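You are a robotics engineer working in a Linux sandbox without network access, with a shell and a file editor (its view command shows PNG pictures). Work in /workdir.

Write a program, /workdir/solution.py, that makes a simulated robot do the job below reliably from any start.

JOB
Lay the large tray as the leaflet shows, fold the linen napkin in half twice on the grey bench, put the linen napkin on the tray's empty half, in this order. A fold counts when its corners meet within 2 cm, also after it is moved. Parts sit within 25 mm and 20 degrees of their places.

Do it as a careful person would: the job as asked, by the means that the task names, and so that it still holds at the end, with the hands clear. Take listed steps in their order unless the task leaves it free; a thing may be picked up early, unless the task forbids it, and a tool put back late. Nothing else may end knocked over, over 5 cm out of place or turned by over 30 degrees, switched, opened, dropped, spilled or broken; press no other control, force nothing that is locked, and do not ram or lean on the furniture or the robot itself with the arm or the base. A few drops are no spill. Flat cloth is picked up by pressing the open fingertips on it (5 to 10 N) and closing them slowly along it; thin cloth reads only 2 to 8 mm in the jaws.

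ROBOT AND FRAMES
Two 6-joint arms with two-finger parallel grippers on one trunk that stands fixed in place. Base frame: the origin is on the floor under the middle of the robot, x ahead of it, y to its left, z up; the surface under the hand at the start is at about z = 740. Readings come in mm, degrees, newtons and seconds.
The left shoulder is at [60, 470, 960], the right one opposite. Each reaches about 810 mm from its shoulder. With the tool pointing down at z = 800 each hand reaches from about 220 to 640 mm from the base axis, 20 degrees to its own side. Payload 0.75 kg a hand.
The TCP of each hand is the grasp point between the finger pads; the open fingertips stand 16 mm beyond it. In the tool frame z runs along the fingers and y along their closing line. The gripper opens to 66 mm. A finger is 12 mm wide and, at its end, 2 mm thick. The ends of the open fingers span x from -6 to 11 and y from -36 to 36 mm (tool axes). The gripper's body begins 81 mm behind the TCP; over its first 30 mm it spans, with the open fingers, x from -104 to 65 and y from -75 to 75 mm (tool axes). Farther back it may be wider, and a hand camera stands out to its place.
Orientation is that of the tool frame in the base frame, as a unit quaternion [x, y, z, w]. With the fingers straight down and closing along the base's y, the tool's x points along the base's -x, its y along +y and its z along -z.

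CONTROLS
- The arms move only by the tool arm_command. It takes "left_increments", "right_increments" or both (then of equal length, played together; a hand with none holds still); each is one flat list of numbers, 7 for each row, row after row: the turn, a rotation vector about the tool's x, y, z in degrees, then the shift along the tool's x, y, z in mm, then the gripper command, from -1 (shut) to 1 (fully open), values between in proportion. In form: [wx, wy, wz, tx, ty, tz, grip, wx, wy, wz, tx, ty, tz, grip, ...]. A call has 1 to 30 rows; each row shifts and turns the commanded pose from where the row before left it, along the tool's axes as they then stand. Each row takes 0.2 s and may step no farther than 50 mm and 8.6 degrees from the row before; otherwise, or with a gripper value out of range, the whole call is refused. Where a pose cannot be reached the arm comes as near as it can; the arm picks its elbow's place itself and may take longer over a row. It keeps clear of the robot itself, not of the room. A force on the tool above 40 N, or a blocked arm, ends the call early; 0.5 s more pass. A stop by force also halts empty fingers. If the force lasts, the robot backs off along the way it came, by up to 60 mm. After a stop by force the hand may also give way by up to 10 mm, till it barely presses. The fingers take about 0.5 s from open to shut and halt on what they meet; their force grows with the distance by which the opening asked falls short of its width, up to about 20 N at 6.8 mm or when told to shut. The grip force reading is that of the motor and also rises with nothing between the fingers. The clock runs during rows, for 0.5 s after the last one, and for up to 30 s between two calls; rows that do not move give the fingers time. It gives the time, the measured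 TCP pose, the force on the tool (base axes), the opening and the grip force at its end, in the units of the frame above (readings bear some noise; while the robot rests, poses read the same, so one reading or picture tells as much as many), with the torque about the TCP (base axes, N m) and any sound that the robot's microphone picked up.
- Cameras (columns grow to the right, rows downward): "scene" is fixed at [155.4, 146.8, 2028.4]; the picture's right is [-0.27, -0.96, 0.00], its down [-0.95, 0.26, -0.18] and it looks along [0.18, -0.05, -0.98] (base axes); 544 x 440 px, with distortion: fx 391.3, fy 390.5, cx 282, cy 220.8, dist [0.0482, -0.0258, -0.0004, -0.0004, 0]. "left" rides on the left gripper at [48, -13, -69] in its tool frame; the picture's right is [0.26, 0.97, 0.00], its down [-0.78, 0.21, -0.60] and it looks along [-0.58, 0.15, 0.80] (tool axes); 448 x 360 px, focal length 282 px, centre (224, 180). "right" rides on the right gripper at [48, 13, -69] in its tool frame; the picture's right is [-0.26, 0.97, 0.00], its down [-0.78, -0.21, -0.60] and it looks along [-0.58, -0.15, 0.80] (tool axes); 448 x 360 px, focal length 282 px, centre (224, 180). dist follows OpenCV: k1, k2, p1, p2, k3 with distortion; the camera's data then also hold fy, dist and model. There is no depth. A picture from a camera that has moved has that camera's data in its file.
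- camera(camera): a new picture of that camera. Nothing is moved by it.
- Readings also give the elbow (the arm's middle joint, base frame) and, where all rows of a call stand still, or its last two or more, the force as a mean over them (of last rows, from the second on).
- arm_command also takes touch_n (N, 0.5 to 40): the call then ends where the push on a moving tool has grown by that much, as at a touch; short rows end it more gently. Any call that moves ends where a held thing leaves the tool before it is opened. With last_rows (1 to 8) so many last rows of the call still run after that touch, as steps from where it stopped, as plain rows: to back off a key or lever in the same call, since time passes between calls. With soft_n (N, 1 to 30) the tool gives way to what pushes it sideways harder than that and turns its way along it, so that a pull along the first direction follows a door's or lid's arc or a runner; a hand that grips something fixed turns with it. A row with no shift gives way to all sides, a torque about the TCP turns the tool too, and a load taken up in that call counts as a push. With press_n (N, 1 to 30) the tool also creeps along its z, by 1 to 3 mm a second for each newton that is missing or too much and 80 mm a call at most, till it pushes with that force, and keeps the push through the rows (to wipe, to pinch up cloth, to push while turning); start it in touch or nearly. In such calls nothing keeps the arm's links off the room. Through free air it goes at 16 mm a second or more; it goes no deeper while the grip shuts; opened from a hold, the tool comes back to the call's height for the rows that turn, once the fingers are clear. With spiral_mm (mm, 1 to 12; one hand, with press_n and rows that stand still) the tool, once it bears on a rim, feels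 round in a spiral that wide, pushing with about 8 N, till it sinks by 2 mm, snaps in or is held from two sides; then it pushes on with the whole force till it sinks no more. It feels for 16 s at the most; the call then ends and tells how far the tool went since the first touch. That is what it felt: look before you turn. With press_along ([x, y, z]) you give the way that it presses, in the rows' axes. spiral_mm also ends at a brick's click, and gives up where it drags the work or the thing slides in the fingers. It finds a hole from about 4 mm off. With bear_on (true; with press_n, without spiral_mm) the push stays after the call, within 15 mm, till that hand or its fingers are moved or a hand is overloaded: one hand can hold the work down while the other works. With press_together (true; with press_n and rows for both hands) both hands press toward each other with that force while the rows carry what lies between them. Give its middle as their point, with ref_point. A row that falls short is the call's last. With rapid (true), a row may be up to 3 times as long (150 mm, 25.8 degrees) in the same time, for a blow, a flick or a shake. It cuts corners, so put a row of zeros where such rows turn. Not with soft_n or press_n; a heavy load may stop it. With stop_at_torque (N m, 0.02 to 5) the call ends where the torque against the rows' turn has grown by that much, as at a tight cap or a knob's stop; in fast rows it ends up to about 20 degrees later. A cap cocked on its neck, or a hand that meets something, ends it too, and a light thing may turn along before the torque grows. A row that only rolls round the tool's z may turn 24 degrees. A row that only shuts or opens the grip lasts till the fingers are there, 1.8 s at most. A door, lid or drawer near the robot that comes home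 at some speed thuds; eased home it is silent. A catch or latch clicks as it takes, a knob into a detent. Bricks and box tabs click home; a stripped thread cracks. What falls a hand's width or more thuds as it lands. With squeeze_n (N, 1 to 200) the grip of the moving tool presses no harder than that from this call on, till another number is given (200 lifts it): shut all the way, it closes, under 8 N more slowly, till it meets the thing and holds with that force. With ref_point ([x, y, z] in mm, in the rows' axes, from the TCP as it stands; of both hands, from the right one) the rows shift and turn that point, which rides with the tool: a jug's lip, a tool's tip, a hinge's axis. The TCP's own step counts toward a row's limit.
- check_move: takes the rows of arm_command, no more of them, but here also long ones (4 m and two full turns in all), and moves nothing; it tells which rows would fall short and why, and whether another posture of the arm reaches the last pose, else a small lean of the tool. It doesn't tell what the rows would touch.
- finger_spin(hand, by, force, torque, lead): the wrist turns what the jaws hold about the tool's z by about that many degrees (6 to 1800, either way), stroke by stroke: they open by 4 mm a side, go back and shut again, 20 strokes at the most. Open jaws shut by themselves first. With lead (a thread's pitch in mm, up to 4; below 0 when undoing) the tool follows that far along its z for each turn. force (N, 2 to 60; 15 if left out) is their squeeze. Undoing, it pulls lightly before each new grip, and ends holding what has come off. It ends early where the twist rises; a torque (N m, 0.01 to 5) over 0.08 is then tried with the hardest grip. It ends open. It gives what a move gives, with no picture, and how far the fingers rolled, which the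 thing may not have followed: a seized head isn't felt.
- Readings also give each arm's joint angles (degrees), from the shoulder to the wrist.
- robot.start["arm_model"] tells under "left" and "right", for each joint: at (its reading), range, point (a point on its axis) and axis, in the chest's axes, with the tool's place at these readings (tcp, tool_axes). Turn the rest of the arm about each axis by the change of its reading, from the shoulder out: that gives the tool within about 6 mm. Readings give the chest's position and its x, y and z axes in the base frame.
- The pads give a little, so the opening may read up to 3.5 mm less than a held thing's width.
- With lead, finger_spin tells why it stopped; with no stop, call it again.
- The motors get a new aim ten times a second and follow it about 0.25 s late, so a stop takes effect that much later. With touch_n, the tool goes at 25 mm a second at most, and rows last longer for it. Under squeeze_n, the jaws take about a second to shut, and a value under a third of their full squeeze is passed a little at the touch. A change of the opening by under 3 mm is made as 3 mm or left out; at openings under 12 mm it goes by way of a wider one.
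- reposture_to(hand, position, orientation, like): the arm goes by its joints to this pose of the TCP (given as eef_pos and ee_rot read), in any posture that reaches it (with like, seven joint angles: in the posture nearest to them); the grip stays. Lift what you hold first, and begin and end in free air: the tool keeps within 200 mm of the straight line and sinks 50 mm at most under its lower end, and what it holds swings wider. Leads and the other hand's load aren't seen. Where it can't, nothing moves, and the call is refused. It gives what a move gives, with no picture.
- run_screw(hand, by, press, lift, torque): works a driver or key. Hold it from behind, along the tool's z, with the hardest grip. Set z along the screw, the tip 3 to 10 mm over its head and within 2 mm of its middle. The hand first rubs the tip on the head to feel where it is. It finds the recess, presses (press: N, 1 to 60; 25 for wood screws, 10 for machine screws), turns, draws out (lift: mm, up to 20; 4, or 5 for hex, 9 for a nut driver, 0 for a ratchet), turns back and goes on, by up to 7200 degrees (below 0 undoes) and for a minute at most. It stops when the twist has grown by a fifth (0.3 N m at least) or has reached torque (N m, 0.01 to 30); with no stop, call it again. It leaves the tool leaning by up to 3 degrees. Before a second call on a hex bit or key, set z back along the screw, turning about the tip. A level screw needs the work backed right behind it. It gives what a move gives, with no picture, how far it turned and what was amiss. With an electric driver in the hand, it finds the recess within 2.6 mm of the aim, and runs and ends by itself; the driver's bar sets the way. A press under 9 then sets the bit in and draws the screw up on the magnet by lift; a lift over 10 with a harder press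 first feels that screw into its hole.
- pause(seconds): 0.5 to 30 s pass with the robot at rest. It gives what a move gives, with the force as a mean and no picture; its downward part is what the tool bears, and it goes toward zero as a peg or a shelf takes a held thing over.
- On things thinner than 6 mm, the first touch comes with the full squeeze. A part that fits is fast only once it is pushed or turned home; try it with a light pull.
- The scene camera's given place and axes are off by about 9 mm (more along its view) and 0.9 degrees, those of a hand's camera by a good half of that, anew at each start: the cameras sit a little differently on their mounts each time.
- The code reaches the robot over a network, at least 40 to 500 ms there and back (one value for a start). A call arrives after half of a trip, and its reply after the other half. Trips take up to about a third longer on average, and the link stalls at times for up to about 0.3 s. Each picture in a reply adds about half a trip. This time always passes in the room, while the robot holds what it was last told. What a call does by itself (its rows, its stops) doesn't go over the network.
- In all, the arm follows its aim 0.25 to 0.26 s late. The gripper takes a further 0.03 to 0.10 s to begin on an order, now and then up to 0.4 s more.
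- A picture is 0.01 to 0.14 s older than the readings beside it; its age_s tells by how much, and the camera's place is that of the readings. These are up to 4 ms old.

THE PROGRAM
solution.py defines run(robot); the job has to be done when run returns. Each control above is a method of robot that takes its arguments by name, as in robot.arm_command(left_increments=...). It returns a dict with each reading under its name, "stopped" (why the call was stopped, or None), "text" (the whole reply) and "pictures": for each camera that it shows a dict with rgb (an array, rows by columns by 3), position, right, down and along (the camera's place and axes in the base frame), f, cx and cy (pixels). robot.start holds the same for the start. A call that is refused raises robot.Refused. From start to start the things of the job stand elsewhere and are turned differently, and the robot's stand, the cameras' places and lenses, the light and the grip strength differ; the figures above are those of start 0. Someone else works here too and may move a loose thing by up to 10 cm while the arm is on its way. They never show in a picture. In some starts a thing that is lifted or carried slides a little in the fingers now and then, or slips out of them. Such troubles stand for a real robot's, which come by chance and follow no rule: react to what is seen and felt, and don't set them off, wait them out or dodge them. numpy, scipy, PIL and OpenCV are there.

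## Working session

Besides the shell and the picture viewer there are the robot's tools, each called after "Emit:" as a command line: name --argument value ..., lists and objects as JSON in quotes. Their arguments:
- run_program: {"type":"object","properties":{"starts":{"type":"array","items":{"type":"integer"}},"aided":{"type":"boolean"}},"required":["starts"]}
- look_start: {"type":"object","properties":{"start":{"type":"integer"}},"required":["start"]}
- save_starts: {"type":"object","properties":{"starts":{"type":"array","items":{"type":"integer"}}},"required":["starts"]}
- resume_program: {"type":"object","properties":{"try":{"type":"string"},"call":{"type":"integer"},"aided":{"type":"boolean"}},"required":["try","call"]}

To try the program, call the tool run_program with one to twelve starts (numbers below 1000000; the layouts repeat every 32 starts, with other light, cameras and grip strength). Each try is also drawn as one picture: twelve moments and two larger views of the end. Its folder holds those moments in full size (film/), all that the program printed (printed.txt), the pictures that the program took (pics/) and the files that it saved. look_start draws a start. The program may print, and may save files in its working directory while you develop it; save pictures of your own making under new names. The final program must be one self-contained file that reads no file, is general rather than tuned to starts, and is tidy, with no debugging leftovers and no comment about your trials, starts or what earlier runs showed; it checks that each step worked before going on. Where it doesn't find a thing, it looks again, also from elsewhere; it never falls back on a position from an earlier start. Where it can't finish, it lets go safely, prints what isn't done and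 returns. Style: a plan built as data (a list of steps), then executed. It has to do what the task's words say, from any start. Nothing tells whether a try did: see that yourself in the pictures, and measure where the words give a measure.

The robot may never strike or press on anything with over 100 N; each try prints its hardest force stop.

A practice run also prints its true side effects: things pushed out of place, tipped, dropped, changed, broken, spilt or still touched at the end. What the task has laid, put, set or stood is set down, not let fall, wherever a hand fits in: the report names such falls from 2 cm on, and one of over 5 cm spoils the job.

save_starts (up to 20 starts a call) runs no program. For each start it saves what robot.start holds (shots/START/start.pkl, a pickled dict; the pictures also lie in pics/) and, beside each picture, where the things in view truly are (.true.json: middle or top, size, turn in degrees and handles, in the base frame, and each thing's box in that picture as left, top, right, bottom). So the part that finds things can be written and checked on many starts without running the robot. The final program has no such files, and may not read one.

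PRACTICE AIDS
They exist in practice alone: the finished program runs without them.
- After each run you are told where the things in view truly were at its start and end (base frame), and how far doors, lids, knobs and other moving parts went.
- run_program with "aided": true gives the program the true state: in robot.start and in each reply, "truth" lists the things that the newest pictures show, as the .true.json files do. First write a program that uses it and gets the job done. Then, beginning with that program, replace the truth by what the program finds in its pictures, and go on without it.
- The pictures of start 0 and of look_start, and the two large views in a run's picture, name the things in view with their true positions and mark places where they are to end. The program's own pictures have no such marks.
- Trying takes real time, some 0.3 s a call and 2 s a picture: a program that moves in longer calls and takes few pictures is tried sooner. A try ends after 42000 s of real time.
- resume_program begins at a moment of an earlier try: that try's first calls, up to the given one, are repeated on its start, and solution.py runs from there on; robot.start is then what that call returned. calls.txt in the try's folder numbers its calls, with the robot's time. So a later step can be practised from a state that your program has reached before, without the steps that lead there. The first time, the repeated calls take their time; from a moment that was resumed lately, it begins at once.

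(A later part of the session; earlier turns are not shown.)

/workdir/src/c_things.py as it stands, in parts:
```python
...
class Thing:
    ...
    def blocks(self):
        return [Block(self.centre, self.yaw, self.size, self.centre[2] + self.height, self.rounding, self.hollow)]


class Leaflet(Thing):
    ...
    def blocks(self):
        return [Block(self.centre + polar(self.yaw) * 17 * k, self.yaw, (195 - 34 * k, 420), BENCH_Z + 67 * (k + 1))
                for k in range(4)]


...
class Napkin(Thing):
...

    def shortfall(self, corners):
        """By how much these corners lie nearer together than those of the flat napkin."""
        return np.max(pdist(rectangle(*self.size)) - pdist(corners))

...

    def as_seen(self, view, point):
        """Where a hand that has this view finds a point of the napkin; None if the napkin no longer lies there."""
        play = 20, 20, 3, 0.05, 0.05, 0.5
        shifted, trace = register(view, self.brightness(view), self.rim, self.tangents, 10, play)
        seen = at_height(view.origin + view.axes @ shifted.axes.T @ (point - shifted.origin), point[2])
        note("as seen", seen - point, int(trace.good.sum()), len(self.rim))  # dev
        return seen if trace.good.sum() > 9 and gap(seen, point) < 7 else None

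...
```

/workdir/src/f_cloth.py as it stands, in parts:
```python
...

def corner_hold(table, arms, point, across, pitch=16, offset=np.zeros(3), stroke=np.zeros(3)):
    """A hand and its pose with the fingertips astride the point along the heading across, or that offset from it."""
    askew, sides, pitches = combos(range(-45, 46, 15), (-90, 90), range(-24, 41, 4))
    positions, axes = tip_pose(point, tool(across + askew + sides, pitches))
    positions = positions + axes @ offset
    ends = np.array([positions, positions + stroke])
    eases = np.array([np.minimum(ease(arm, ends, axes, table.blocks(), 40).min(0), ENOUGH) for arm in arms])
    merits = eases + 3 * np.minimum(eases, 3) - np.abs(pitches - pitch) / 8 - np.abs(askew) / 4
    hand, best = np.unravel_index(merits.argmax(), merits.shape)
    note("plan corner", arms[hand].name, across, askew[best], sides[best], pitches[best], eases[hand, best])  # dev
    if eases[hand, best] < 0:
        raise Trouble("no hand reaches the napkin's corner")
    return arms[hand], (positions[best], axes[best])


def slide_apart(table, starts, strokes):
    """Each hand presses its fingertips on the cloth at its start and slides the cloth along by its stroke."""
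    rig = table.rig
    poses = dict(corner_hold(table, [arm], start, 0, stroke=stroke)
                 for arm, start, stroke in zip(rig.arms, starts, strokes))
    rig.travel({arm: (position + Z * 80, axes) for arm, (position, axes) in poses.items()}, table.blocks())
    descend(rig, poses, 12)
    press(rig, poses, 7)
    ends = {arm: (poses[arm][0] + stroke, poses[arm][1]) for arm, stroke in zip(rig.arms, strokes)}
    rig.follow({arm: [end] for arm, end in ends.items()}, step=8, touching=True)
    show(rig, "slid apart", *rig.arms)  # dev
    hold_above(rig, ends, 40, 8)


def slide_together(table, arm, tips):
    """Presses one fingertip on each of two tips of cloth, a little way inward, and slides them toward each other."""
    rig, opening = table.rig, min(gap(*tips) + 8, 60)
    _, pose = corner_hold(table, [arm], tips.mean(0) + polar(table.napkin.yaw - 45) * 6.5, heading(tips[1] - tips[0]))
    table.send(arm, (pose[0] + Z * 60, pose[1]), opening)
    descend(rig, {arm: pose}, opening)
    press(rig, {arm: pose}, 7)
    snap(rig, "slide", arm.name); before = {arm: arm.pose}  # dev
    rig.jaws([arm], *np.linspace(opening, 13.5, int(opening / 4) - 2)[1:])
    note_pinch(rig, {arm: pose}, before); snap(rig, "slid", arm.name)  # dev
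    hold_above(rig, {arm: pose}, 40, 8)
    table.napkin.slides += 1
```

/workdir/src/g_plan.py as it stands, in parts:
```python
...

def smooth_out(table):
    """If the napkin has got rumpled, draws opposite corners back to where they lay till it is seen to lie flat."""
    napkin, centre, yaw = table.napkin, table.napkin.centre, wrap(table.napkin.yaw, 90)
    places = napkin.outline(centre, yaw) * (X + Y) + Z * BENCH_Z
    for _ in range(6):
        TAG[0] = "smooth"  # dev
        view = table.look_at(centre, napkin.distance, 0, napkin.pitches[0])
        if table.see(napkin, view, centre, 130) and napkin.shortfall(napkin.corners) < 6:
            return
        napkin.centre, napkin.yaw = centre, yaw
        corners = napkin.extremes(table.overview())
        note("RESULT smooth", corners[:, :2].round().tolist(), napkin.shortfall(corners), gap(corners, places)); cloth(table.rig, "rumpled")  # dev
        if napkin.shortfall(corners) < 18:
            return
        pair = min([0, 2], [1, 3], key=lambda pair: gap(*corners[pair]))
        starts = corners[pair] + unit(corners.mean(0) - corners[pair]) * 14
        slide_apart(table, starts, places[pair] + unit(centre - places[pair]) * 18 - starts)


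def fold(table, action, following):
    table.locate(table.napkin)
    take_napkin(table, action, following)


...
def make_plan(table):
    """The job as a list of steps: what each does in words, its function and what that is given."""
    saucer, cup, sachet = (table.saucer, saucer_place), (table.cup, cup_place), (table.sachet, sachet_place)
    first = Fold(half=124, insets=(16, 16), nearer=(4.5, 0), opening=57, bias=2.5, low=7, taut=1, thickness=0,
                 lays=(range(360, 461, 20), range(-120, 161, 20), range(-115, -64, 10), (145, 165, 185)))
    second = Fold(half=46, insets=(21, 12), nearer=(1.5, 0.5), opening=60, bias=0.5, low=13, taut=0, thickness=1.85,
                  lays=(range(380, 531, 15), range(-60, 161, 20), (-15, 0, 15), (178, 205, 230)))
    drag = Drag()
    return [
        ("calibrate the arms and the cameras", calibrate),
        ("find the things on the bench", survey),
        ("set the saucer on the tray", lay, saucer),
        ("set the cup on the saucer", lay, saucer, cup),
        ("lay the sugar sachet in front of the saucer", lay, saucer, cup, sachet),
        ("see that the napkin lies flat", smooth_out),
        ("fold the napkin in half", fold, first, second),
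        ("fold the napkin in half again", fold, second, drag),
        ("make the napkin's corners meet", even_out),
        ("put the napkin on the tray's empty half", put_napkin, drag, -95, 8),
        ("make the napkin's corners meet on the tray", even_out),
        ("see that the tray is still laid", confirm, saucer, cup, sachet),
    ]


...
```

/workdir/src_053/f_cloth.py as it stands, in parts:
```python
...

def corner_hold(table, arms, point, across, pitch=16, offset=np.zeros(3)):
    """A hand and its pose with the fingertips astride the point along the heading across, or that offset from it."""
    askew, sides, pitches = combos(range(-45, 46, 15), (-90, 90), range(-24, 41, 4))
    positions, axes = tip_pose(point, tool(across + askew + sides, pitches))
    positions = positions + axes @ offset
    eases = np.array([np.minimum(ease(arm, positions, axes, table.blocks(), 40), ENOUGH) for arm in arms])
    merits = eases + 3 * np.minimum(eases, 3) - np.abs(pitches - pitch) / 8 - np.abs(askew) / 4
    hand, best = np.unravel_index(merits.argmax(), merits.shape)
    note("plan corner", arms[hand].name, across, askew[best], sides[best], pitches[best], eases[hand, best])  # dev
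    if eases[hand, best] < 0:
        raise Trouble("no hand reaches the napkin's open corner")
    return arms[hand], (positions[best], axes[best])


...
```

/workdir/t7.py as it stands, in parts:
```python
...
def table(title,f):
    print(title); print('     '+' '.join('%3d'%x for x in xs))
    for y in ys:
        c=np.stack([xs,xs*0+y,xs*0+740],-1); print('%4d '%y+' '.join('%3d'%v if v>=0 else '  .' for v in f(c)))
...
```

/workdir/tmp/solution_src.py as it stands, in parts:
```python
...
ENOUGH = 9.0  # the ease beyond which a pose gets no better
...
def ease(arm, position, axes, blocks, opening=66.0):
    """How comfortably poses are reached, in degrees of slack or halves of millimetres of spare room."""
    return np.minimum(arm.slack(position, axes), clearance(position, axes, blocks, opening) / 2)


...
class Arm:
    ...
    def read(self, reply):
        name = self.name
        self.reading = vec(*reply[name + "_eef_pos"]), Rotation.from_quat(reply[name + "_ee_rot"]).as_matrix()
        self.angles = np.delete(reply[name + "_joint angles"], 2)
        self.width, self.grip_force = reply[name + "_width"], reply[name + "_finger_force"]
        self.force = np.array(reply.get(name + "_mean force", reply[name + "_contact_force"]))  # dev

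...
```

```bash
cd /workdir && cat src/d_table.py src/e_dishes.py; cat src/f_zdev.py
```

```text
# Finding things

def park_pose(arm):
    return vec(200, arm.shoulder[1], 1060), tool(0)


def viewpoint(arm, target, blocks, distance, swing, pitch):
    """A pose from which the hand's camera has the target in the open part of its picture."""
    toward = heading(target - arm.shoulder)
    turned, lean, farther = combos((0, -20, 20, -40, 40), range(-25, 60, 5), (0, 50, 100))
    axes = spin(np.cross(Z, polar(toward)), -lean) @ tool(toward + swing + turned, pitch)
    sight = axes @ unit(arm.mount[1] @ vec(0, -0.15, 1))
    position = target - sight * (distance + farther[:, None]) - axes @ arm.mount[0]
    room = np.minimum(position[:, 2] - BENCH_Z - 60, gap(position, arm.shoulder) - 130)
    eases = np.minimum(ease(arm, position, axes, blocks) - 3, room / 4)
    best = np.argmax(np.minimum(eases, ENOUGH) - np.abs(turned) / 20 - np.abs(lean) / 10 - farther / 25)
    return position[best], axes[best]


class Table:
    """What is known about the bench and the things on it, and the ways of looking at them."""

    MIDDLE, REACH = vec(540, -80, BENCH_Z), (310, 660)

    def __init__(self, rig):
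        self.rig = rig
        self.tray, self.leaflet, self.napkin = Tray(), Leaflet(), Napkin()
        self.saucer, self.cup, self.holder = Saucer(), Cup(), Holder()
        self.sachet = Sachet(self.holder)
        self.solids = self.leaflet, self.tray, self.saucer, self.cup, self.sachet, self.holder
        self.front = None

    def blocks(self, but=None):
        known = [thing for thing in self.solids if thing is not but and thing.centre is not None]
        return [block for thing in known for block in thing.blocks()]

    def level(self, thing, point):
        """The height of what the thing would stand on at this point."""
        tray, saucer = self.tray, self.saucer
        on_tray = thing is not tray and tray.centre is not None and tray.blocks()[0].beside(point) < 0
        on_saucer = thing is self.cup and saucer.centre is not None and gap(point, saucer.centre) < 45
        return BENCH_Z + tray.floor * on_tray + saucer.well * on_saucer

    def free_spots(self, thing):
        """Spots between the arms that have room for the thing, the handiest first."""
        spots = grid((430, 0), (140, 240), 20.0, BENCH_Z)
        radius = thing.size[0] / 2 + 25 * (thing is self.cup)
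        gaps = [block.beside(spots) for block in self.blocks(thing)]
        room = np.min([spots[:, 0] - self.front, *gaps], axis=0) - radius
        reach = np.max([gap(spots, arm.shoulder) for arm in self.rig.arms], axis=0)
        off_cloth = np.minimum(self.napkin.blocks()[0].beside(spots), radius)
        chosen = [spot for spot in [self.tray.spot(-85, 0)] if gap(spot, self.rig.left.shoulder) < 700]
        for index in np.argsort(np.abs(reach - 600) / 3 - np.minimum(room, 60) - np.maximum(off_cloth, 0) / 2):
            if room[index] > 8 and all(gap(spots[index], spot) > 70 for spot in chosen):
                chosen.append(spots[index])
        return chosen[:8]

    def park(self, *arms):
        away = {arm: park_pose(arm) for arm in arms if np.linalg.norm(arm.pose[0] - park_pose(arm)[0]) > 30}
        if away:
            self.rig.travel(away, self.blocks(), rest=2)

    def send(self, arm, pose, opening=66):
        """Takes one hand to a pose in free air, with the other one out of its way."""
        self.park(self.rig.other(arm))
        arm.grip = opening / 33 - 1
        for _ in range(2):
            stopped = self.rig.travel({arm: pose}, self.blocks(), rest=3)
            if not stopped or "out of reach" in stopped:
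                return
            self.rig.move(arm, arm.pose[0] + Z * 40)
        raise Trouble(f"the {arm.name} hand met something on its way")

    def look_at(self, point, distance, swing, pitch):
        """A view of the point from the hand that is to work there."""
        arm = self.rig.right if gap(point, self.rig.right.shoulder) < 700 or point[1] < 0 else self.rig.left
        self.send(arm, viewpoint(arm, point, self.blocks(), distance, swing, pitch))
        return self.rig.look(arm)

    def overview(self):
        self.park(*self.rig.arms)
        return self.rig.look()

    def see(self, thing, view, around, reach):
        return thing.see(view, around, reach, lambda point: self.level(thing, point))

    def spots(self, thing, view, around, reach):
        """Whether the view shows where the thing is, if not yet all about it."""
        before = thing.centre
        self.see(thing, view, around, reach)
        return thing.centre is not before

    def leads(self, thing, overview=None):
        """Looks all over the bench, in an overview and then from the hands; yields wherever the thing seems to be."""
        if self.spots(thing, overview or self.overview(), self.MIDDLE, self.REACH):
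            yield thing.centre
        for x, y in ((420, 0), (420, -330), (640, -330), (640, 0), (640, 330), (420, 330)):
            point = vec(x, y, BENCH_Z)
            if self.spots(thing, self.look_at(point, 480, 0, thing.pitches[0]), point, 280):
                yield thing.centre
        raise Trouble(f"the {thing.name} cannot be made out anywhere")

    def locate(self, thing):
        """Takes a close look at a thing, from other sides too, and searches for it if it has gone; returns the view."""
        TAG[0] = "locate " + thing.name  # dev
        leads = self.leads(thing)
        while True:
            for swing, pitch in zip((0, 35, -35), thing.pitches):
                view = self.look_at(thing.centre + Z * thing.height / 2, thing.distance, swing, pitch)
                if self.see(thing, view, thing.centre, 130):
                    report(self, thing)  # dev
                    return view
            next(leads)


# Calibration and survey

class Sighting:
    """The napkin's edges in an uncalibrated picture, with the joint angles at which a hand took it."""

    def __init__(self, rig, arm, napkin):
        self.arm, self.angles = arm, arm and arm.angles
        self.view = rig.picture(arm.name if arm else "scene")
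        places = grid(napkin.centre, 130, 20, BENCH_Z)
        score, centre, yaw = fit(self.view, napkin.edges(), places, np.arange(0, 90.0, 6), 24, 24)
        self.clear = score > 0.35
        if self.clear:
            points, outs = sides(napkin.outline(centre, napkin.yaw + wrap(yaw - napkin.yaw, 90)), 30)
            self.trace = register(self.view, napkin.brightness(self.view), points, np.cross(Z, outs), 32)[1]
            self.clear = np.sort(self.trace.good.reshape(4, -1).sum(1))[1] > 5 and self.trace.good.sum() > 45
        note("sighting", score, centre, yaw, self.clear)  # dev

    def differs_from(self, other):
        """Whether the napkin has moved between two sightings from the same place."""
        return self.clear and other.clear and np.median(gap(self.trace.pixels, other.trace.pixels)) > 1.5

    def calibrated(self, errors):
        return self.arm.calibrated(self.view, self.angles, errors) if self.arm else self.view.shifted(errors)


def fingertips(arm):
    """Points in the tool frame on the outline that the open fingertips show the hand's camera, and the way along it."""
    far = vec((-5.9, 33, -2), (-2.0, 33, 16.2), (8.1, 33, 16.2), (13.9, 33, -2))
    near = vec((15.0, -33, -2), (8.1, -33, 16.4), (-2.3, -33, 16.5), (-4.2, -33, -2))
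    starts, ends = (np.r_[far[part], near[part]] * vec(1, arm.side, 1) for part in (slice(0, 3), slice(1, 4)))
    t = np.linspace(0.2, 0.8, 6)[:, None, None]
    return (starts + (ends - starts) * t).reshape(-1, 3), np.tile(unit(ends - starts) * arm.side, (6, 1))


def fit_calibration(rig, napkin, sightings):
    """Joint offsets, camera mounts, the scene camera's place and the napkin's; and each sighting's misfit in pixels."""
    spread = np.r_[np.tile([0.7, 0.3, 0.3, 2.5, 1.5, 3, 5, 5, 5, 0.4, 0.4, 0.4], 2), 6, 6, 10, 0.6, 0.6, 0.6]
    own = {rig.left: slice(0, 12), rig.right: slice(12, 24), None: slice(24, 30)}
    views = {arm: [s.view for s in sightings if s.arm is arm] for arm in rig.arms}
    fingers = {}

    def misfits(x):
        points = sides(napkin.outline(napkin.centre + vec(*x[30:32], 0), napkin.yaw + x[32]), 30)[0]
        return ([s.trace.misfit(s.calibrated(x[own[s.arm]]), points) for s in sightings]
                + [trace.misfit(arm.mounted(views[arm][0], x[own[arm]]), fingertips(arm)[0])
                   for arm, trace in fingers.items()])

    def solve(x):
        return least_squares(lambda x: np.concatenate([*misfits(x), x[:30] / spread]), x, loss="soft_l1").x

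    x = solve(np.zeros(33))
    note("napkin only", x, [round(np.sqrt(np.mean(m ** 2)), 2) for m in misfits(x)])  # dev
    for arm in rig.arms:
        brightest = np.max([cv2.GaussianBlur(view.rgb.mean(2), (0, 0), 0.7) for view in views[arm]], axis=0)
        trace = register(arm.mounted(views[arm][0], x[own[arm]]), brightest, *fingertips(arm), 6)[1]
        if trace.good.sum() > 27:
            fingers[arm] = trace
    x = solve(x)
    note("with fingers", x, [round(np.sqrt(np.mean(m ** 2)), 2) for m in misfits(x)], [int(t.good.sum()) for t in fingers.values()])  # dev
    return x, vec(*[np.sqrt(np.mean(m ** 2)) for m in misfits(x)[:len(sightings)]])


def calibrate(table):
    """Finds the errors of both arms and of all cameras from pictures of the napkin lying still."""
    rig, napkin = table.rig, table.napkin
    for _ in range(3):
        overview = table.overview()
        next(table.leads(napkin, overview))
        table.spots(table.leaflet, overview, table.MIDDLE, table.REACH)
        table.park(*rig.arms)
        TAG[0] = "calibrate"  # dev
        sightings = [Sighting(rig, None, napkin)]
        for arm in rig.arms:
            for swing, pitch in ((0, 28), (60, 0), (0, 0), (-60, 0), (20, -18)):
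                table.send(arm, viewpoint(arm, napkin.centre, table.blocks(), 400, swing * arm.side, pitch))
                sightings.append(Sighting(rig, arm, napkin))
        table.park(*rig.arms)
        if Sighting(rig, None, napkin).differs_from(sightings[0]):
            continue
        sightings = [s for s in sightings if s.clear]
        while all(sum(s.arm is arm for s in sightings) > 2 for arm in rig.arms):
            x, misfits = fit_calibration(rig, napkin, sightings)
            if misfits.max() < 0.7:
                rig.left.errors, rig.right.errors, rig.scene_error = x[:12], x[12:24], x[24:30]
                napkin.centre, napkin.yaw = napkin.centre + vec(*x[30:32], 0), napkin.yaw + x[32]
                return
            del sightings[misfits.argmax()]
    raise Trouble("the pictures of the napkin do not agree")


def front_edge(table):
    """The x of the bench's front edge: the last long step in brightness between the robot and the tray."""
    tray = table.tray
    nearest = tray.centre[0] - tray.size[0] / 2
    TAG[0] = "front"  # dev
    for aside, pitch in ((60, -25), (-40, -15), (140, -35)):
        view = table.look_at(vec(nearest - 30, tray.centre[1] + aside, BENCH_Z), 330, 0, pitch)
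        strip = grid((nearest - 68, tray.centre[1] + aside), (55, 150), 2.5, BENCH_Z).reshape(45, -1, 3)
        light = np.log(sample(view.rgb.mean(2), view.project(strip)) + 4)
        steps = np.abs(np.nan_to_num(np.clip(light[3:] - light[:-3], -0.3, 0.3)).mean(1))
        note("front", strip[np.flatnonzero(steps >= 0.7 * steps.max())[-1], 0, 0], steps.max(), (steps * 100).astype(int))  # dev
        if steps.max() > 0.07:
            return strip[np.flatnonzero(steps > 0.7 * steps.max())[-1], 0, 0] - 3
    return nearest - 30


def survey(table):
    """Finds every thing, and the front edge of the bench."""
    TAG[0] = "survey"  # dev
    overview = table.overview()
    for thing in table.solids[:-1]:
        next(table.leads(thing, overview))
    table.locate(table.leaflet)
    table.locate(table.tray)
    table.front = front_edge(table)


# Laying the tray

def lower(rig, arm, pose, touch):
    """Takes a held thing down to the pose, or as far as it goes; a single stop may be just the joints' friction."""
    stalls = 0
    while stalls < 2:
        before = arm.pose[0]
        if not rig.follow({arm: [pose]}, step=6, swing=2.5, rest=2, touch_n=touch):
            break
        stalls = stalls + 1 if np.linalg.norm(arm.pose[0] - pose[0]) > np.linalg.norm(before - pose[0]) - 3 else 0
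        note("touch", arm.pose[0] - pose[0], arm.force, stalls, rig.reply["stopped"])  # dev


def hold_eases(arm, thing, holds, centre, yaws, blocks):
    """The ease of each hold (second axis) on a thing at this centre with each heading (first axis)."""
    return ease(arm, *in_frame(holds, centre, yaws[:, None, None]), blocks, thing.parting).min(-1)


class Transfer:
    """One hand's way of taking a thing to a place."""

    def __init__(self, arm, thing, goal, yaws, blocks):
        self.arm, self.thing, self.goal, self.start = arm, thing, goal, (thing.centre, thing.yaw)
        (taken, liking), (laid, _) = thing.holds(), thing.holds(laid=True)
        taking = hold_eases(arm, thing, taken, thing.centre, vec(thing.yaw), blocks)
        putting = hold_eases(arm, thing, laid, goal, yaws, blocks)
        ends, turns = np.minimum(taking, putting), wrap(yaws - thing.yaw)
        merit = (np.minimum(taking, ENOUGH) + np.minimum(putting, ENOUGH)) / 2 + liking - np.abs(turns)[:, None] / 120
        promising = np.argsort(-merit - np.minimum(ends, 5), axis=None)[:24]
        pick, detour, bulge = combos(promising, (0, 1), range(-150, 151, 50))
        yaw, hold = np.unravel_index(pick.astype(int), merit.shape)
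        turns = turns[yaw] - 360 * detour * np.sign(turns[yaw])
        t = np.linspace(0, 1, 13)[:, None, None]
        across = np.cross(Z, polar(heading(goal - thing.centre)))
        centres = thing.centre + (goal - X * thing.dock - thing.centre) * t + across * bulge[:, None] * 4 * t * (1 - t)
        lifted, lowered = [[part[hold, 3] for part in poses] for poses in (taken, laid)]
        swing = turn_of(np.swapaxes(lifted[1], 1, 2) @ lowered[1])
        carried = lifted[0] + (lowered[0] - lifted[0]) * t, lifted[1] @ np.array([turn(swing * share) for share in t])
        way = in_frame(carried, centres, thing.yaw + turns * t[..., 0])
        passed = [block for block in blocks
                  if block.top > BENCH_Z + 20 and block.beside(np.array([thing.centre, goal])).min() > 0]
        room = [(block.beside(centres[1:-1]).min(0) - thing.girth + 4) / 2 for block in passed]
        passing = np.min([ease(arm, *way, blocks, thing.parting).min(0), *room], axis=0)
        smooth = np.abs(np.diff(arm.joints(*way), axis=0)).max((0, 2)) < 45
        eases = np.where(smooth, np.minimum(ends[yaw, hold], passing), -99)
        rating = np.minimum(eases, 6) + np.minimum(passing, 12) / 2 + merit[yaw, hold] - detour - np.abs(bulge) / 100
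        best = rating.argmax()
        note("passing", passing[best], ends[yaw, hold][best], bulge[best], detour[best])  # dev
        self.ease, self.yaw = eases[best], yaws[yaw[best]]
        self.taking = list(zip(*in_frame([part[hold[best]] for part in taken], *self.start)))
        self.way = list(zip(*[part[:, best] for part in way]))
        self.putting = list(zip(*in_frame([part[hold[best]] for part in laid], goal, self.yaw)))

    def approach(self, table, sure):
        """Brings the hand up to the thing for a last look, and draws back if the thing has left its place."""
        rig, arm, thing = table.rig, self.arm, self.thing
        table.send(arm, self.taking[0], thing.opening)
        rig.follow({arm: self.taking[:thing.last_look + 1]}, step=20, rest=2)
        TAG[0] = "hover " + thing.name  # dev
        there = thing.still_there(rig.look(arm)) or sure
        if not there:
            rig.follow({arm: self.taking[:1]}, step=20)
        return there

    def run(self, rig):
        """Goes on from the approach; whatever happens, it ends with an empty hand above the bench."""
        arm, thing = self.arm, self.thing
        (hover, near, hold, lifted), (clear, away, laid, _) = self.taking, self.putting
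        stopped = (rig.follow({arm: [near]}, step=20) or rig.follow({arm: [hold]}, step=7)
                   or np.linalg.norm(arm.pose[0] - hold[0]) > 11)
        note("arrived", thing.name, arm.pose[0] - hold[0])  # dev
        if not stopped:
            rig.jaws([arm], 0, rest=4, squeeze_n=thing.squeeze)
        snap(rig, "shut", arm.name); show(rig, "shut", arm)  # dev
        if stopped or not thing.widths[0] < arm.width < thing.widths[1]:
            return self.let_go(rig, near, hover)
        thing.standing = False
        stopped = (rig.follow({arm: [lifted]}, step=9, swing=3, rest=0)
                   or rig.follow({arm: self.way[1:]}, step=22, swing=5))
        snap(rig, "over", arm.name); show(rig, "over", arm)  # dev
        if stopped:
            position, axes = arm.pose
            thing.centre = at_height(position, BENCH_Z)
            if arm.width > thing.widths[0] and arm.grip_force > 2:
                lower(rig, arm, (at_height(position, hold[0][2]), axes), thing.touch)
            return self.let_go(rig, (arm.pose[0] - axes[:, 2] * 25, axes), (position - axes[:, 2] * 50 + Z * 30, axes))
        lower(rig, arm, laid, thing.touch)
        snap(rig, "down", arm.name); show(rig, "down", arm)  # dev
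        thing.centre, thing.yaw = self.goal, self.yaw
        return self.let_go(rig, away, clear)

    def let_go(self, rig, *poses):
        rig.jaws([self.arm], self.thing.parting, squeeze_n=200)
        rig.follow({self.arm: poses[:1]}, step=8, rest=0)
        rig.follow({self.arm: poses[1:]}, step=20, rest=0)


def plan_transfer(table, thing, goal, yaw, direct):
    """The transfer that takes a thing to its goal or, if no hand does that well, to where the other takes over."""
    rig, blocks = table.rig, table.blocks(thing)
    yaws = yaw + np.arange(0, 360, thing.symmetry)
    giver, taker = (min(rig.arms, key=lambda arm: gap(arm.shoulder, point)) for point in (thing.centre, goal))
    best = Transfer(taker, thing, goal, yaws, blocks)
    rating = best.ease + 4.5 * (direct or giver is taker)
    holds, turns = thing.holds(laid=True)[0], thing.yaw + np.arange(0, 360, 30)
    at_goal = np.minimum(hold_eases(taker, thing, holds, goal, yaws, blocks).max(0) + 3, ENOUGH)
    for spot in table.free_spots(thing):
        if rating > 5:
            break
        onward = np.minimum(hold_eases(taker, thing, holds, spot, turns, blocks), at_goal).max(1)
        if onward.max() > rating:
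            first = Transfer(giver, thing, spot, turns[onward > onward.max() - 1], blocks)
            if min(first.ease, onward.max()) > rating:
                best, rating = first, min(first.ease, onward.max())
    if best.ease < 0:
        raise Trouble(f"no hand can take the {thing.name} from where it is")
    return best


def first_amiss(table, parts, leeway):
    """The first of the parts, given as (thing, its place), that is not seen to sit at its place, and that place."""
    *earlier, (latest, _) = parts
    table.locate(latest)
    view = table.locate(table.tray) if table.level(latest, latest.centre) > BENCH_Z else None
    for thing, place in earlier:
        if view and not thing.still_there(view):
            table.locate(thing)
    for thing, place in parts:
        if not thing.sits(*place(table), leeway if thing is latest else max(leeway, 6)):
            return thing, *place(table)
    return None


def lay(table, *parts):
    """Sets the last of the parts at its place, and corrects it and the earlier ones till all are seen to sit right."""
    rig, cup, doubted, relayed = table.rig, table.cup, None, {table.sachet}
    for attempt in range(12):
        amiss = first_amiss(table, parts, np.clip(attempt - 3, 0, 6))
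        if not amiss:
            return
        thing, goal, yaw = amiss
        if thing is table.saucer and gap(cup.centre, thing.centre) < 110:
            aside = max(table.tray.spot(-85, 0), *table.free_spots(cup), key=lambda spot: gap(spot, thing.centre) > 145)
            thing, goal, yaw = cup, aside, cup.yaw
        transfer = plan_transfer(table, thing, goal, yaw, thing in relayed)
        note("plan", thing.name, transfer.arm.name, transfer.goal, transfer.yaw, "ease", transfer.ease, "tool", transfer.taking[2][1][:, 2].round(2).tolist(), transfer.putting[2][1][:, 2].round(2).tolist())  # dev
        if transfer.approach(table, doubted is not None and gap(doubted, thing.centre) < 4):
            transfer.run(rig)
            doubted = None
            relayed |= set() if transfer.goal is goal else {thing}
        else:
            doubted = thing.centre
        if thing is not parts[-1][0]:
            table.locate(thing)
    raise Trouble(f"the {thing.name} does not sit at its place")


import pickle, traceback
np.set_printoptions(precision=1, suppress=True, linewidth=220)
LOG = []; NOTES = []; TAG = ['']; VARIANT = {}; A = np.array
def note(*a):
    NOTES.append(' '.join(str(round(float(x), 2)) if isinstance(x, (float, np.floating)) else str(x).replace('np.float64', '') for x in a))
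def thing(truth, name):
    return next((t for t in truth or [] if t['name'] == name), None)
def _picture(self, name):
    r = self.robot.camera(camera=name); pic = r['pictures'][name]; self.truth = r.get('truth')
    LOG.append(dict(tag=TAG[0], cam=name, pic=pic, truth=self.truth, t=r.get('time_s'), scene_error=self.scene_error.copy(), arms={a.name: copy.deepcopy(a.__dict__) for a in self.arms}))
    note('pic', len(LOG) - 1, name, TAG[0], r.get('time_s'))
    return View(pic)
Rig.picture = _picture
def snap(rig, tag, *cams):
    TAG[0] = tag
    for c in cams: rig.picture(c)
    TAG[0] = ''
def show(rig, tag, *arms):
    for a in arms:
        note(f"{tag} {a.name[0]} t={rig.reply['time_s']} pos {a.pose[0]} lag {a.aim[0] - a.reading[0]} {turn_of(a.aim[1] @ a.reading[1].T)} F {a.force} w {a.width} g {rig.reply[a.name + '_finger_force']} stop {rig.reply['stopped']}")
def dev(main):
    def run(robot):
        try: main(robot)
        except Exception: NOTES.append(traceback.format_exc()); print('CRASH', traceback.format_exc()[-300:])
        pickle.dump(LOG, open('log.pkl', 'wb')); pickle.dump(CALLS, open('calls.pkl', 'wb')); open('notes.txt', 'w').write('\n'.join(NOTES) + '\n')
    return run
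def cloth(rig, tag=''):
    t = thing(rig.truth, 'linen napkin')
    if t:
        c = np.array(t['own_corners']); note('  napkin', tag, c.astype(int).tolist(), t['top_z'], t['lies_open'], np.array(t['corners'])[:, :2].astype(int).tolist()); return c
NAMES = {'tray': 'large wooden tray', 'saucer': 'green saucer', 'cup': 'green cup', 'napkin': 'linen napkin'}
def true_place(truth, name):
    t = thing(truth, NAMES.get(name, name))
    if not t: return None
    c, yaw = A(t['centre']), t.get('yaw', 0.); standing = name == 'sugar sachet' and 80 < t['tilt'] < 100
    if name == 'cup': c = c - polar(yaw) * 16.5
    elif name not in ('saucer', 'napkin'): yaw += 90
    return at_height(c, 740 if standing or name == 'napkin' else t['foot_top_z'][0]), yaw, standing
def report(table, th):
    p = true_place(table.rig.truth, th.name)
    if p: note('ERR', th.name, th.centre - p[0], round(wrap(th.yaw - p[1], th.symmetry)) if th.name not in ('saucer', 'napkin') else '')
    if th.name == 'napkin': cloth(table.rig, 'seen')
def note_pinch(rig, poses, before):
    for arm, pose in poses.items():
        across = pose[1][:, 1] * np.sign(pose[1][:, 1] @ (pose[0] - arm.shoulder))
        note("REL pinch", arm.name[0], "level", *[round(np.degrees(p[1][:, 1] @ across * p[1][2, 1]), 1) for p in (before[arm], arm.pose)], "shift", *[round((tip_of(p) - tip_of(pose)) @ across, 1) for p in (before[arm], arm.pose)], "z", round(tip_of(before[arm])[2] - 740, 1), "F", round(arm.force[2]), "w", arm.width, rig.reply["stopped"])
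def begin(table):
    k = int(abs(table.rig.robot.start['pictures']['scene']['position'][0] * 10)); vary(k); note('VARIANT', VARIANT)
def vary(k): pass
def PROBE(fold, rig): pass
def done(table, name):
    extra = ''
    if 'napkin' in name and 'calib' not in name:
        t = thing(table.rig.truth, 'linen napkin')
        if t:
            c = A(t['own_corners']); d = np.linalg.norm(c[:, None] - c, axis=2)
            extra = np.sort(d, 1)[:, 1].round().tolist() if table.napkin.folds == 1 else round(d.max())
    note('RESULT', name, table.rig.reply['time_s'], extra)
CALLS = []
_send = Rig.send
def _logged(self, rows, **options):
    before = {a.name: a.aim for a in self.arms}; out = _send(self, rows, **options)
    CALLS.append(dict(tag=TAG[0], options=options, reply={k: v for k, v in self.reply.items() if k not in ('pictures', 'text', 'truth')}, arms={a.name: copy.deepcopy(a.__dict__) for a in self.arms}, moved=[a.name for a in rows]))
    if out and 'touch_n' not in options: note('STOP', self.reply['time_s'], out, [(a.name, a.pose[0].round().tolist(), a.force.round().tolist()) for a in rows])
    return out
Rig.send = _logged
def true_spread(rig):
    t = thing(getattr(rig, 'truth', None), 'linen napkin')
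    return t and round(pdist(A(t['own_corners'])).max())
```

```bash
cd /workdir && cp -r src src_058 && cat sub.py && python3 - <<'E'
import re
def cut(path, start, end):
    s=open(path).read(); i=s.index(start); j=s.index(end,i); open(path,'w').write(s[:i]+s[j:])
def rep(path,a,b):
    s=open(path).read(); assert s.count(a)==1,(path,a,s.count(a)); open(path,'w').write(s.replace(a,b))
cut('src/g_plan.py','def smooth_out','def fold(')
rep('src/g_plan.py','        ("see that the napkin lies flat", smooth_out),\n','')
rep('src/g_plan.py','drag, -95, 8)','drag, -95, 2)')
cut('src/f_cloth.py','def slide_apart','def slide_together')
cut('src/c_things.py','    def shortfall','    def as_seen')
rep('src/f_cloth.py',', offset=np.zeros(3), stroke=np.zeros(3)):',', offset=np.zeros(3)):')
rep('src/f_cloth.py','''    ends = np.array([positions, positions + stroke])
    eases = np.array([np.minimum(ease(arm, ends, axes, table.blocks(), 40).min(0), ENOUGH) for arm in arms])''','''    eases = np.array([np.minimum(ease(arm, positions, axes, table.blocks(), 40), ENOUGH) for arm in arms])''')
E
diff -r src src_053; ./mk.sh; cat res2.py; cat t58.py
```

```text
def sub(path, old, new):
    s=open(path).read(); assert s.count(old)==1, (path, s.count(old), old); open(path,'w').write(s.replace(old,new))
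diff -r src/b_see.py src_053/b_see.py
15,20d14
< def largest(mask):
<     """The mask's largest connected part."""
<     parts = ndimage.label(mask)[0]
<     return parts == np.bincount(parts.ravel(), mask.ravel()).argmax()
< 
< 
diff -r src/c_things.py src_053/c_things.py
278c278,279
<         cloth = ndimage.binary_fill_holes(closed(largest(bright & (away < 72)), 7))
---
>         parts = ndimage.label(bright & (away < 72))[0]
>         cloth = ndimage.binary_fill_holes(closed(parts == np.bincount(parts.ravel(), parts.ravel() > 0).argmax(), 7))
diff -r src/f_cloth.py src_053/f_cloth.py
123,124c123,126
<     def __init__(self, half, insets, nearer, opening, bias, low, taut, thickness, lays):
<         """The hands pinch at most half from the line's middle, and the insets from the napkin's left and right edge.
---
>     CREEP = {"left": 1.5 * X, "right": 0.5 * X}  # how far pressed fingertips slide ahead
> 
>     def __init__(self, half, insets, opening, bias, low, taut, thickness, lays):
>         """The hands pinch at most half from the line's middle, and the insets from the napkin's right and left edge.
126d127
<         Each aims a little nearer to the robot, since pressed fingertips slide ahead and hanging cloth shifts.
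131,132c132,133
<         self.insets, self.nearer, self.opening, self.bias = insets, nearer, opening, bias
<         self.low, self.taut, self.thickness, self.lays = low, taut, thickness, np.transpose(combos(*lays))
---
>         self.insets, self.opening, self.bias, self.low, self.taut = insets, opening, bias, low, taut
>         self.thickness, self.lays = thickness, np.transpose(combos(*lays))
196,197c197
<         return {arm: self.pose(arm, middle - X * nearer, self.angle, self.hands[arm][0])
<                 for arm, nearer in zip(rig.arms, self.nearer)}
---
>         return {arm: self.pose(arm, middle - self.CREEP[arm.name], self.angle, self.hands[arm][0]) for arm in rig.arms}
358c358
<         raise Trouble("no hand reaches the napkin's corner")
---
>         raise Trouble("no hand reaches the napkin's open corner")
diff -r src/g_plan.py src_053/g_plan.py
79c79
<     first = Fold(half=124, insets=(16, 16), nearer=(4.5, 0), opening=57, bias=2.5, low=7, taut=1, thickness=0,
---
>     first = Fold(half=124, insets=(16, 16), opening=57, bias=1, low=7, taut=1, thickness=0,
81c81
<     second = Fold(half=46, insets=(21, 12), nearer=(1.5, 0.5), opening=60, bias=0.5, low=13, taut=0, thickness=1.85,
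---
>     second = Fold(half=46, insets=(21, 12), opening=60, bias=0.5, low=13, taut=0, thickness=1.85,
93c93
<         ("put the napkin on the tray's empty half", put_napkin, drag, -95, 2),
---
>         ("put the napkin on the tray's empty half", put_napkin, drag, -95, 8),
import sys,re
from dv import last
for r in last(sys.argv[1]):
    N=open(r+'/notes.txt').read().split('\n'); out=[]
    for l in N:
        if l.startswith('RESULT fold the napkin in half again'): out.append('F2 '+l.split()[-1])
        elif l.startswith('RESULT fold'): out.append('F1 '+l[l.find('['):].replace('.0','').replace(' ',''))
        elif l.startswith('RESULT tips'): w=l.split(); out.append(f"t{w[2].split('.')[0]}/{w[4]}")
        elif l.startswith('RESULT smooth'): out.append('sm'+l.split(']]')[1].split()[0].split('.')[0])
        elif l.startswith('VARIANT') and len(l)>11: out.append(re.sub(r"[^-\d,]",'',l))
        elif l.startswith('RESULT carry'): out.append('carry'+re.sub(r'\s+',' ',l[12:]))
        elif l.startswith('TROUBLE'): out.append(l)
        elif l.startswith('STOP'): out.append('STOP')
        elif l.startswith('REL pinch') and l.split(' w ')[1].startswith('0.'): out.append('miss')
    print(r.split('start')[1],*out)
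# per F2: widths at pinch/eased/up/laid and layer offsets
from dv import *
import re
def own(l):
    t=thing(l['truth'],'linen napkin'); return None if not t else A(t['own_corners'])[:,:2]
def nums(s): return [float(x) for x in re.findall(r'-?\d+\.?\d*',s)]
def rows(run):
  for r in last(run):
    s=r.split('start')[1]
    if not glob.glob(r+'/log.pkl'): continue
    L=pickle.load(open(r+'/log.pkl','rb')); N=open(r+'/notes.txt').read().split('\n')
    laid=[i for i,l in enumerate(L) if l['tag']=='laid']
    pos={int(l.split()[1]):k for k,l in enumerate(N) if l.startswith('pic ')}
    if len(laid)<2: continue
    for f,i in enumerate(laid[:2]):
        before=N[:pos[i]]; plan=nums([l for l in before if l.startswith('plan fold')][-1])
        mid,ang,end,eang=A(plan[:2]),plan[3],A(plan[4:6]),plan[7]
        p=max(k for k in range(i) if L[k]['tag']=='pinch'); cp=next(own(L[k]) for k in (p,p-1) if own(L[k]) is not None)
        j=next((k for k in range(i+1,len(L)) if L[k]['tag'].startswith('locate nap') and own(L[k]) is not None),None)
        if j is None: break
        c=own(L[j])
        n0,n1=polar(ang-90)[:2],polar(eang-90)[:2]; way=np.sign((end-c.mean(0))@n1); ahead=n1*way; left=polar(eang)[:2]
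        top=((cp-mid)@n0*way<0); B=np.c_[-ahead,left]
        if f==0:
            upper=top; w1=way; lr=(cp-mid)@polar(ang)[:2]>0
            d=[(c[top&m].mean(0)-c[~top&m].mean(0))@B for m in (lr,~lr)]
        else:
            pts=A([c[m].mean(0)@B for m in (~top&upper,~top&~upper,top&~upper,top&upper)]); pts-=pts[3]
            pin=[l for l in before if l.startswith('REL pinch')][-2:]; w=[nums(l.split(' w ')[1])[0] for l in pin]
            g=lambda k:(nums([l for l in before if l.startswith('REL '+k)][-1]) if any(l.startswith('REL '+k) for l in before) else [0,0])
            tips=[l for l in N[pos[i]:] if l.startswith('RESULT tips')]
            yield dict(s=s,run=run,w1=w1,f1=d,pts=pts,w=w,eased=g('eased'),up=g('up'),spread=np.linalg.norm(c[:,None]-c,axis=2).max(),seen=(nums(tips[0]) or [0])[0] if tips else -1,ang=ang,eang=eang,half=plan[-1],var=next(l for l in N if l.startswith('VARIANT'))[8:],zs=[nums(l)[4] for l in pin],lv=[nums(l)[1] for l in pin])
if __name__=='__main__':
  for run in sys.argv[1:]:
    for r in rows(run):
        print(r['s'],f"w{r['w1']:+.0f} F1 {r['f1'][0][0]:3.0f} {r['f1'][1][0]:3.0f} | w {r['w']} {r['eased']} {r['up']} z{r['zs']} | bo,bi,ti rel to:",' '.join(f"[{a:3.0f},{b:3.0f}]" for a,b in r['pts'][:3]),f"= {r['spread']:.0f} seen {r['seen']:.0f}",r['var'] if r['var']!='{}' else '')
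```

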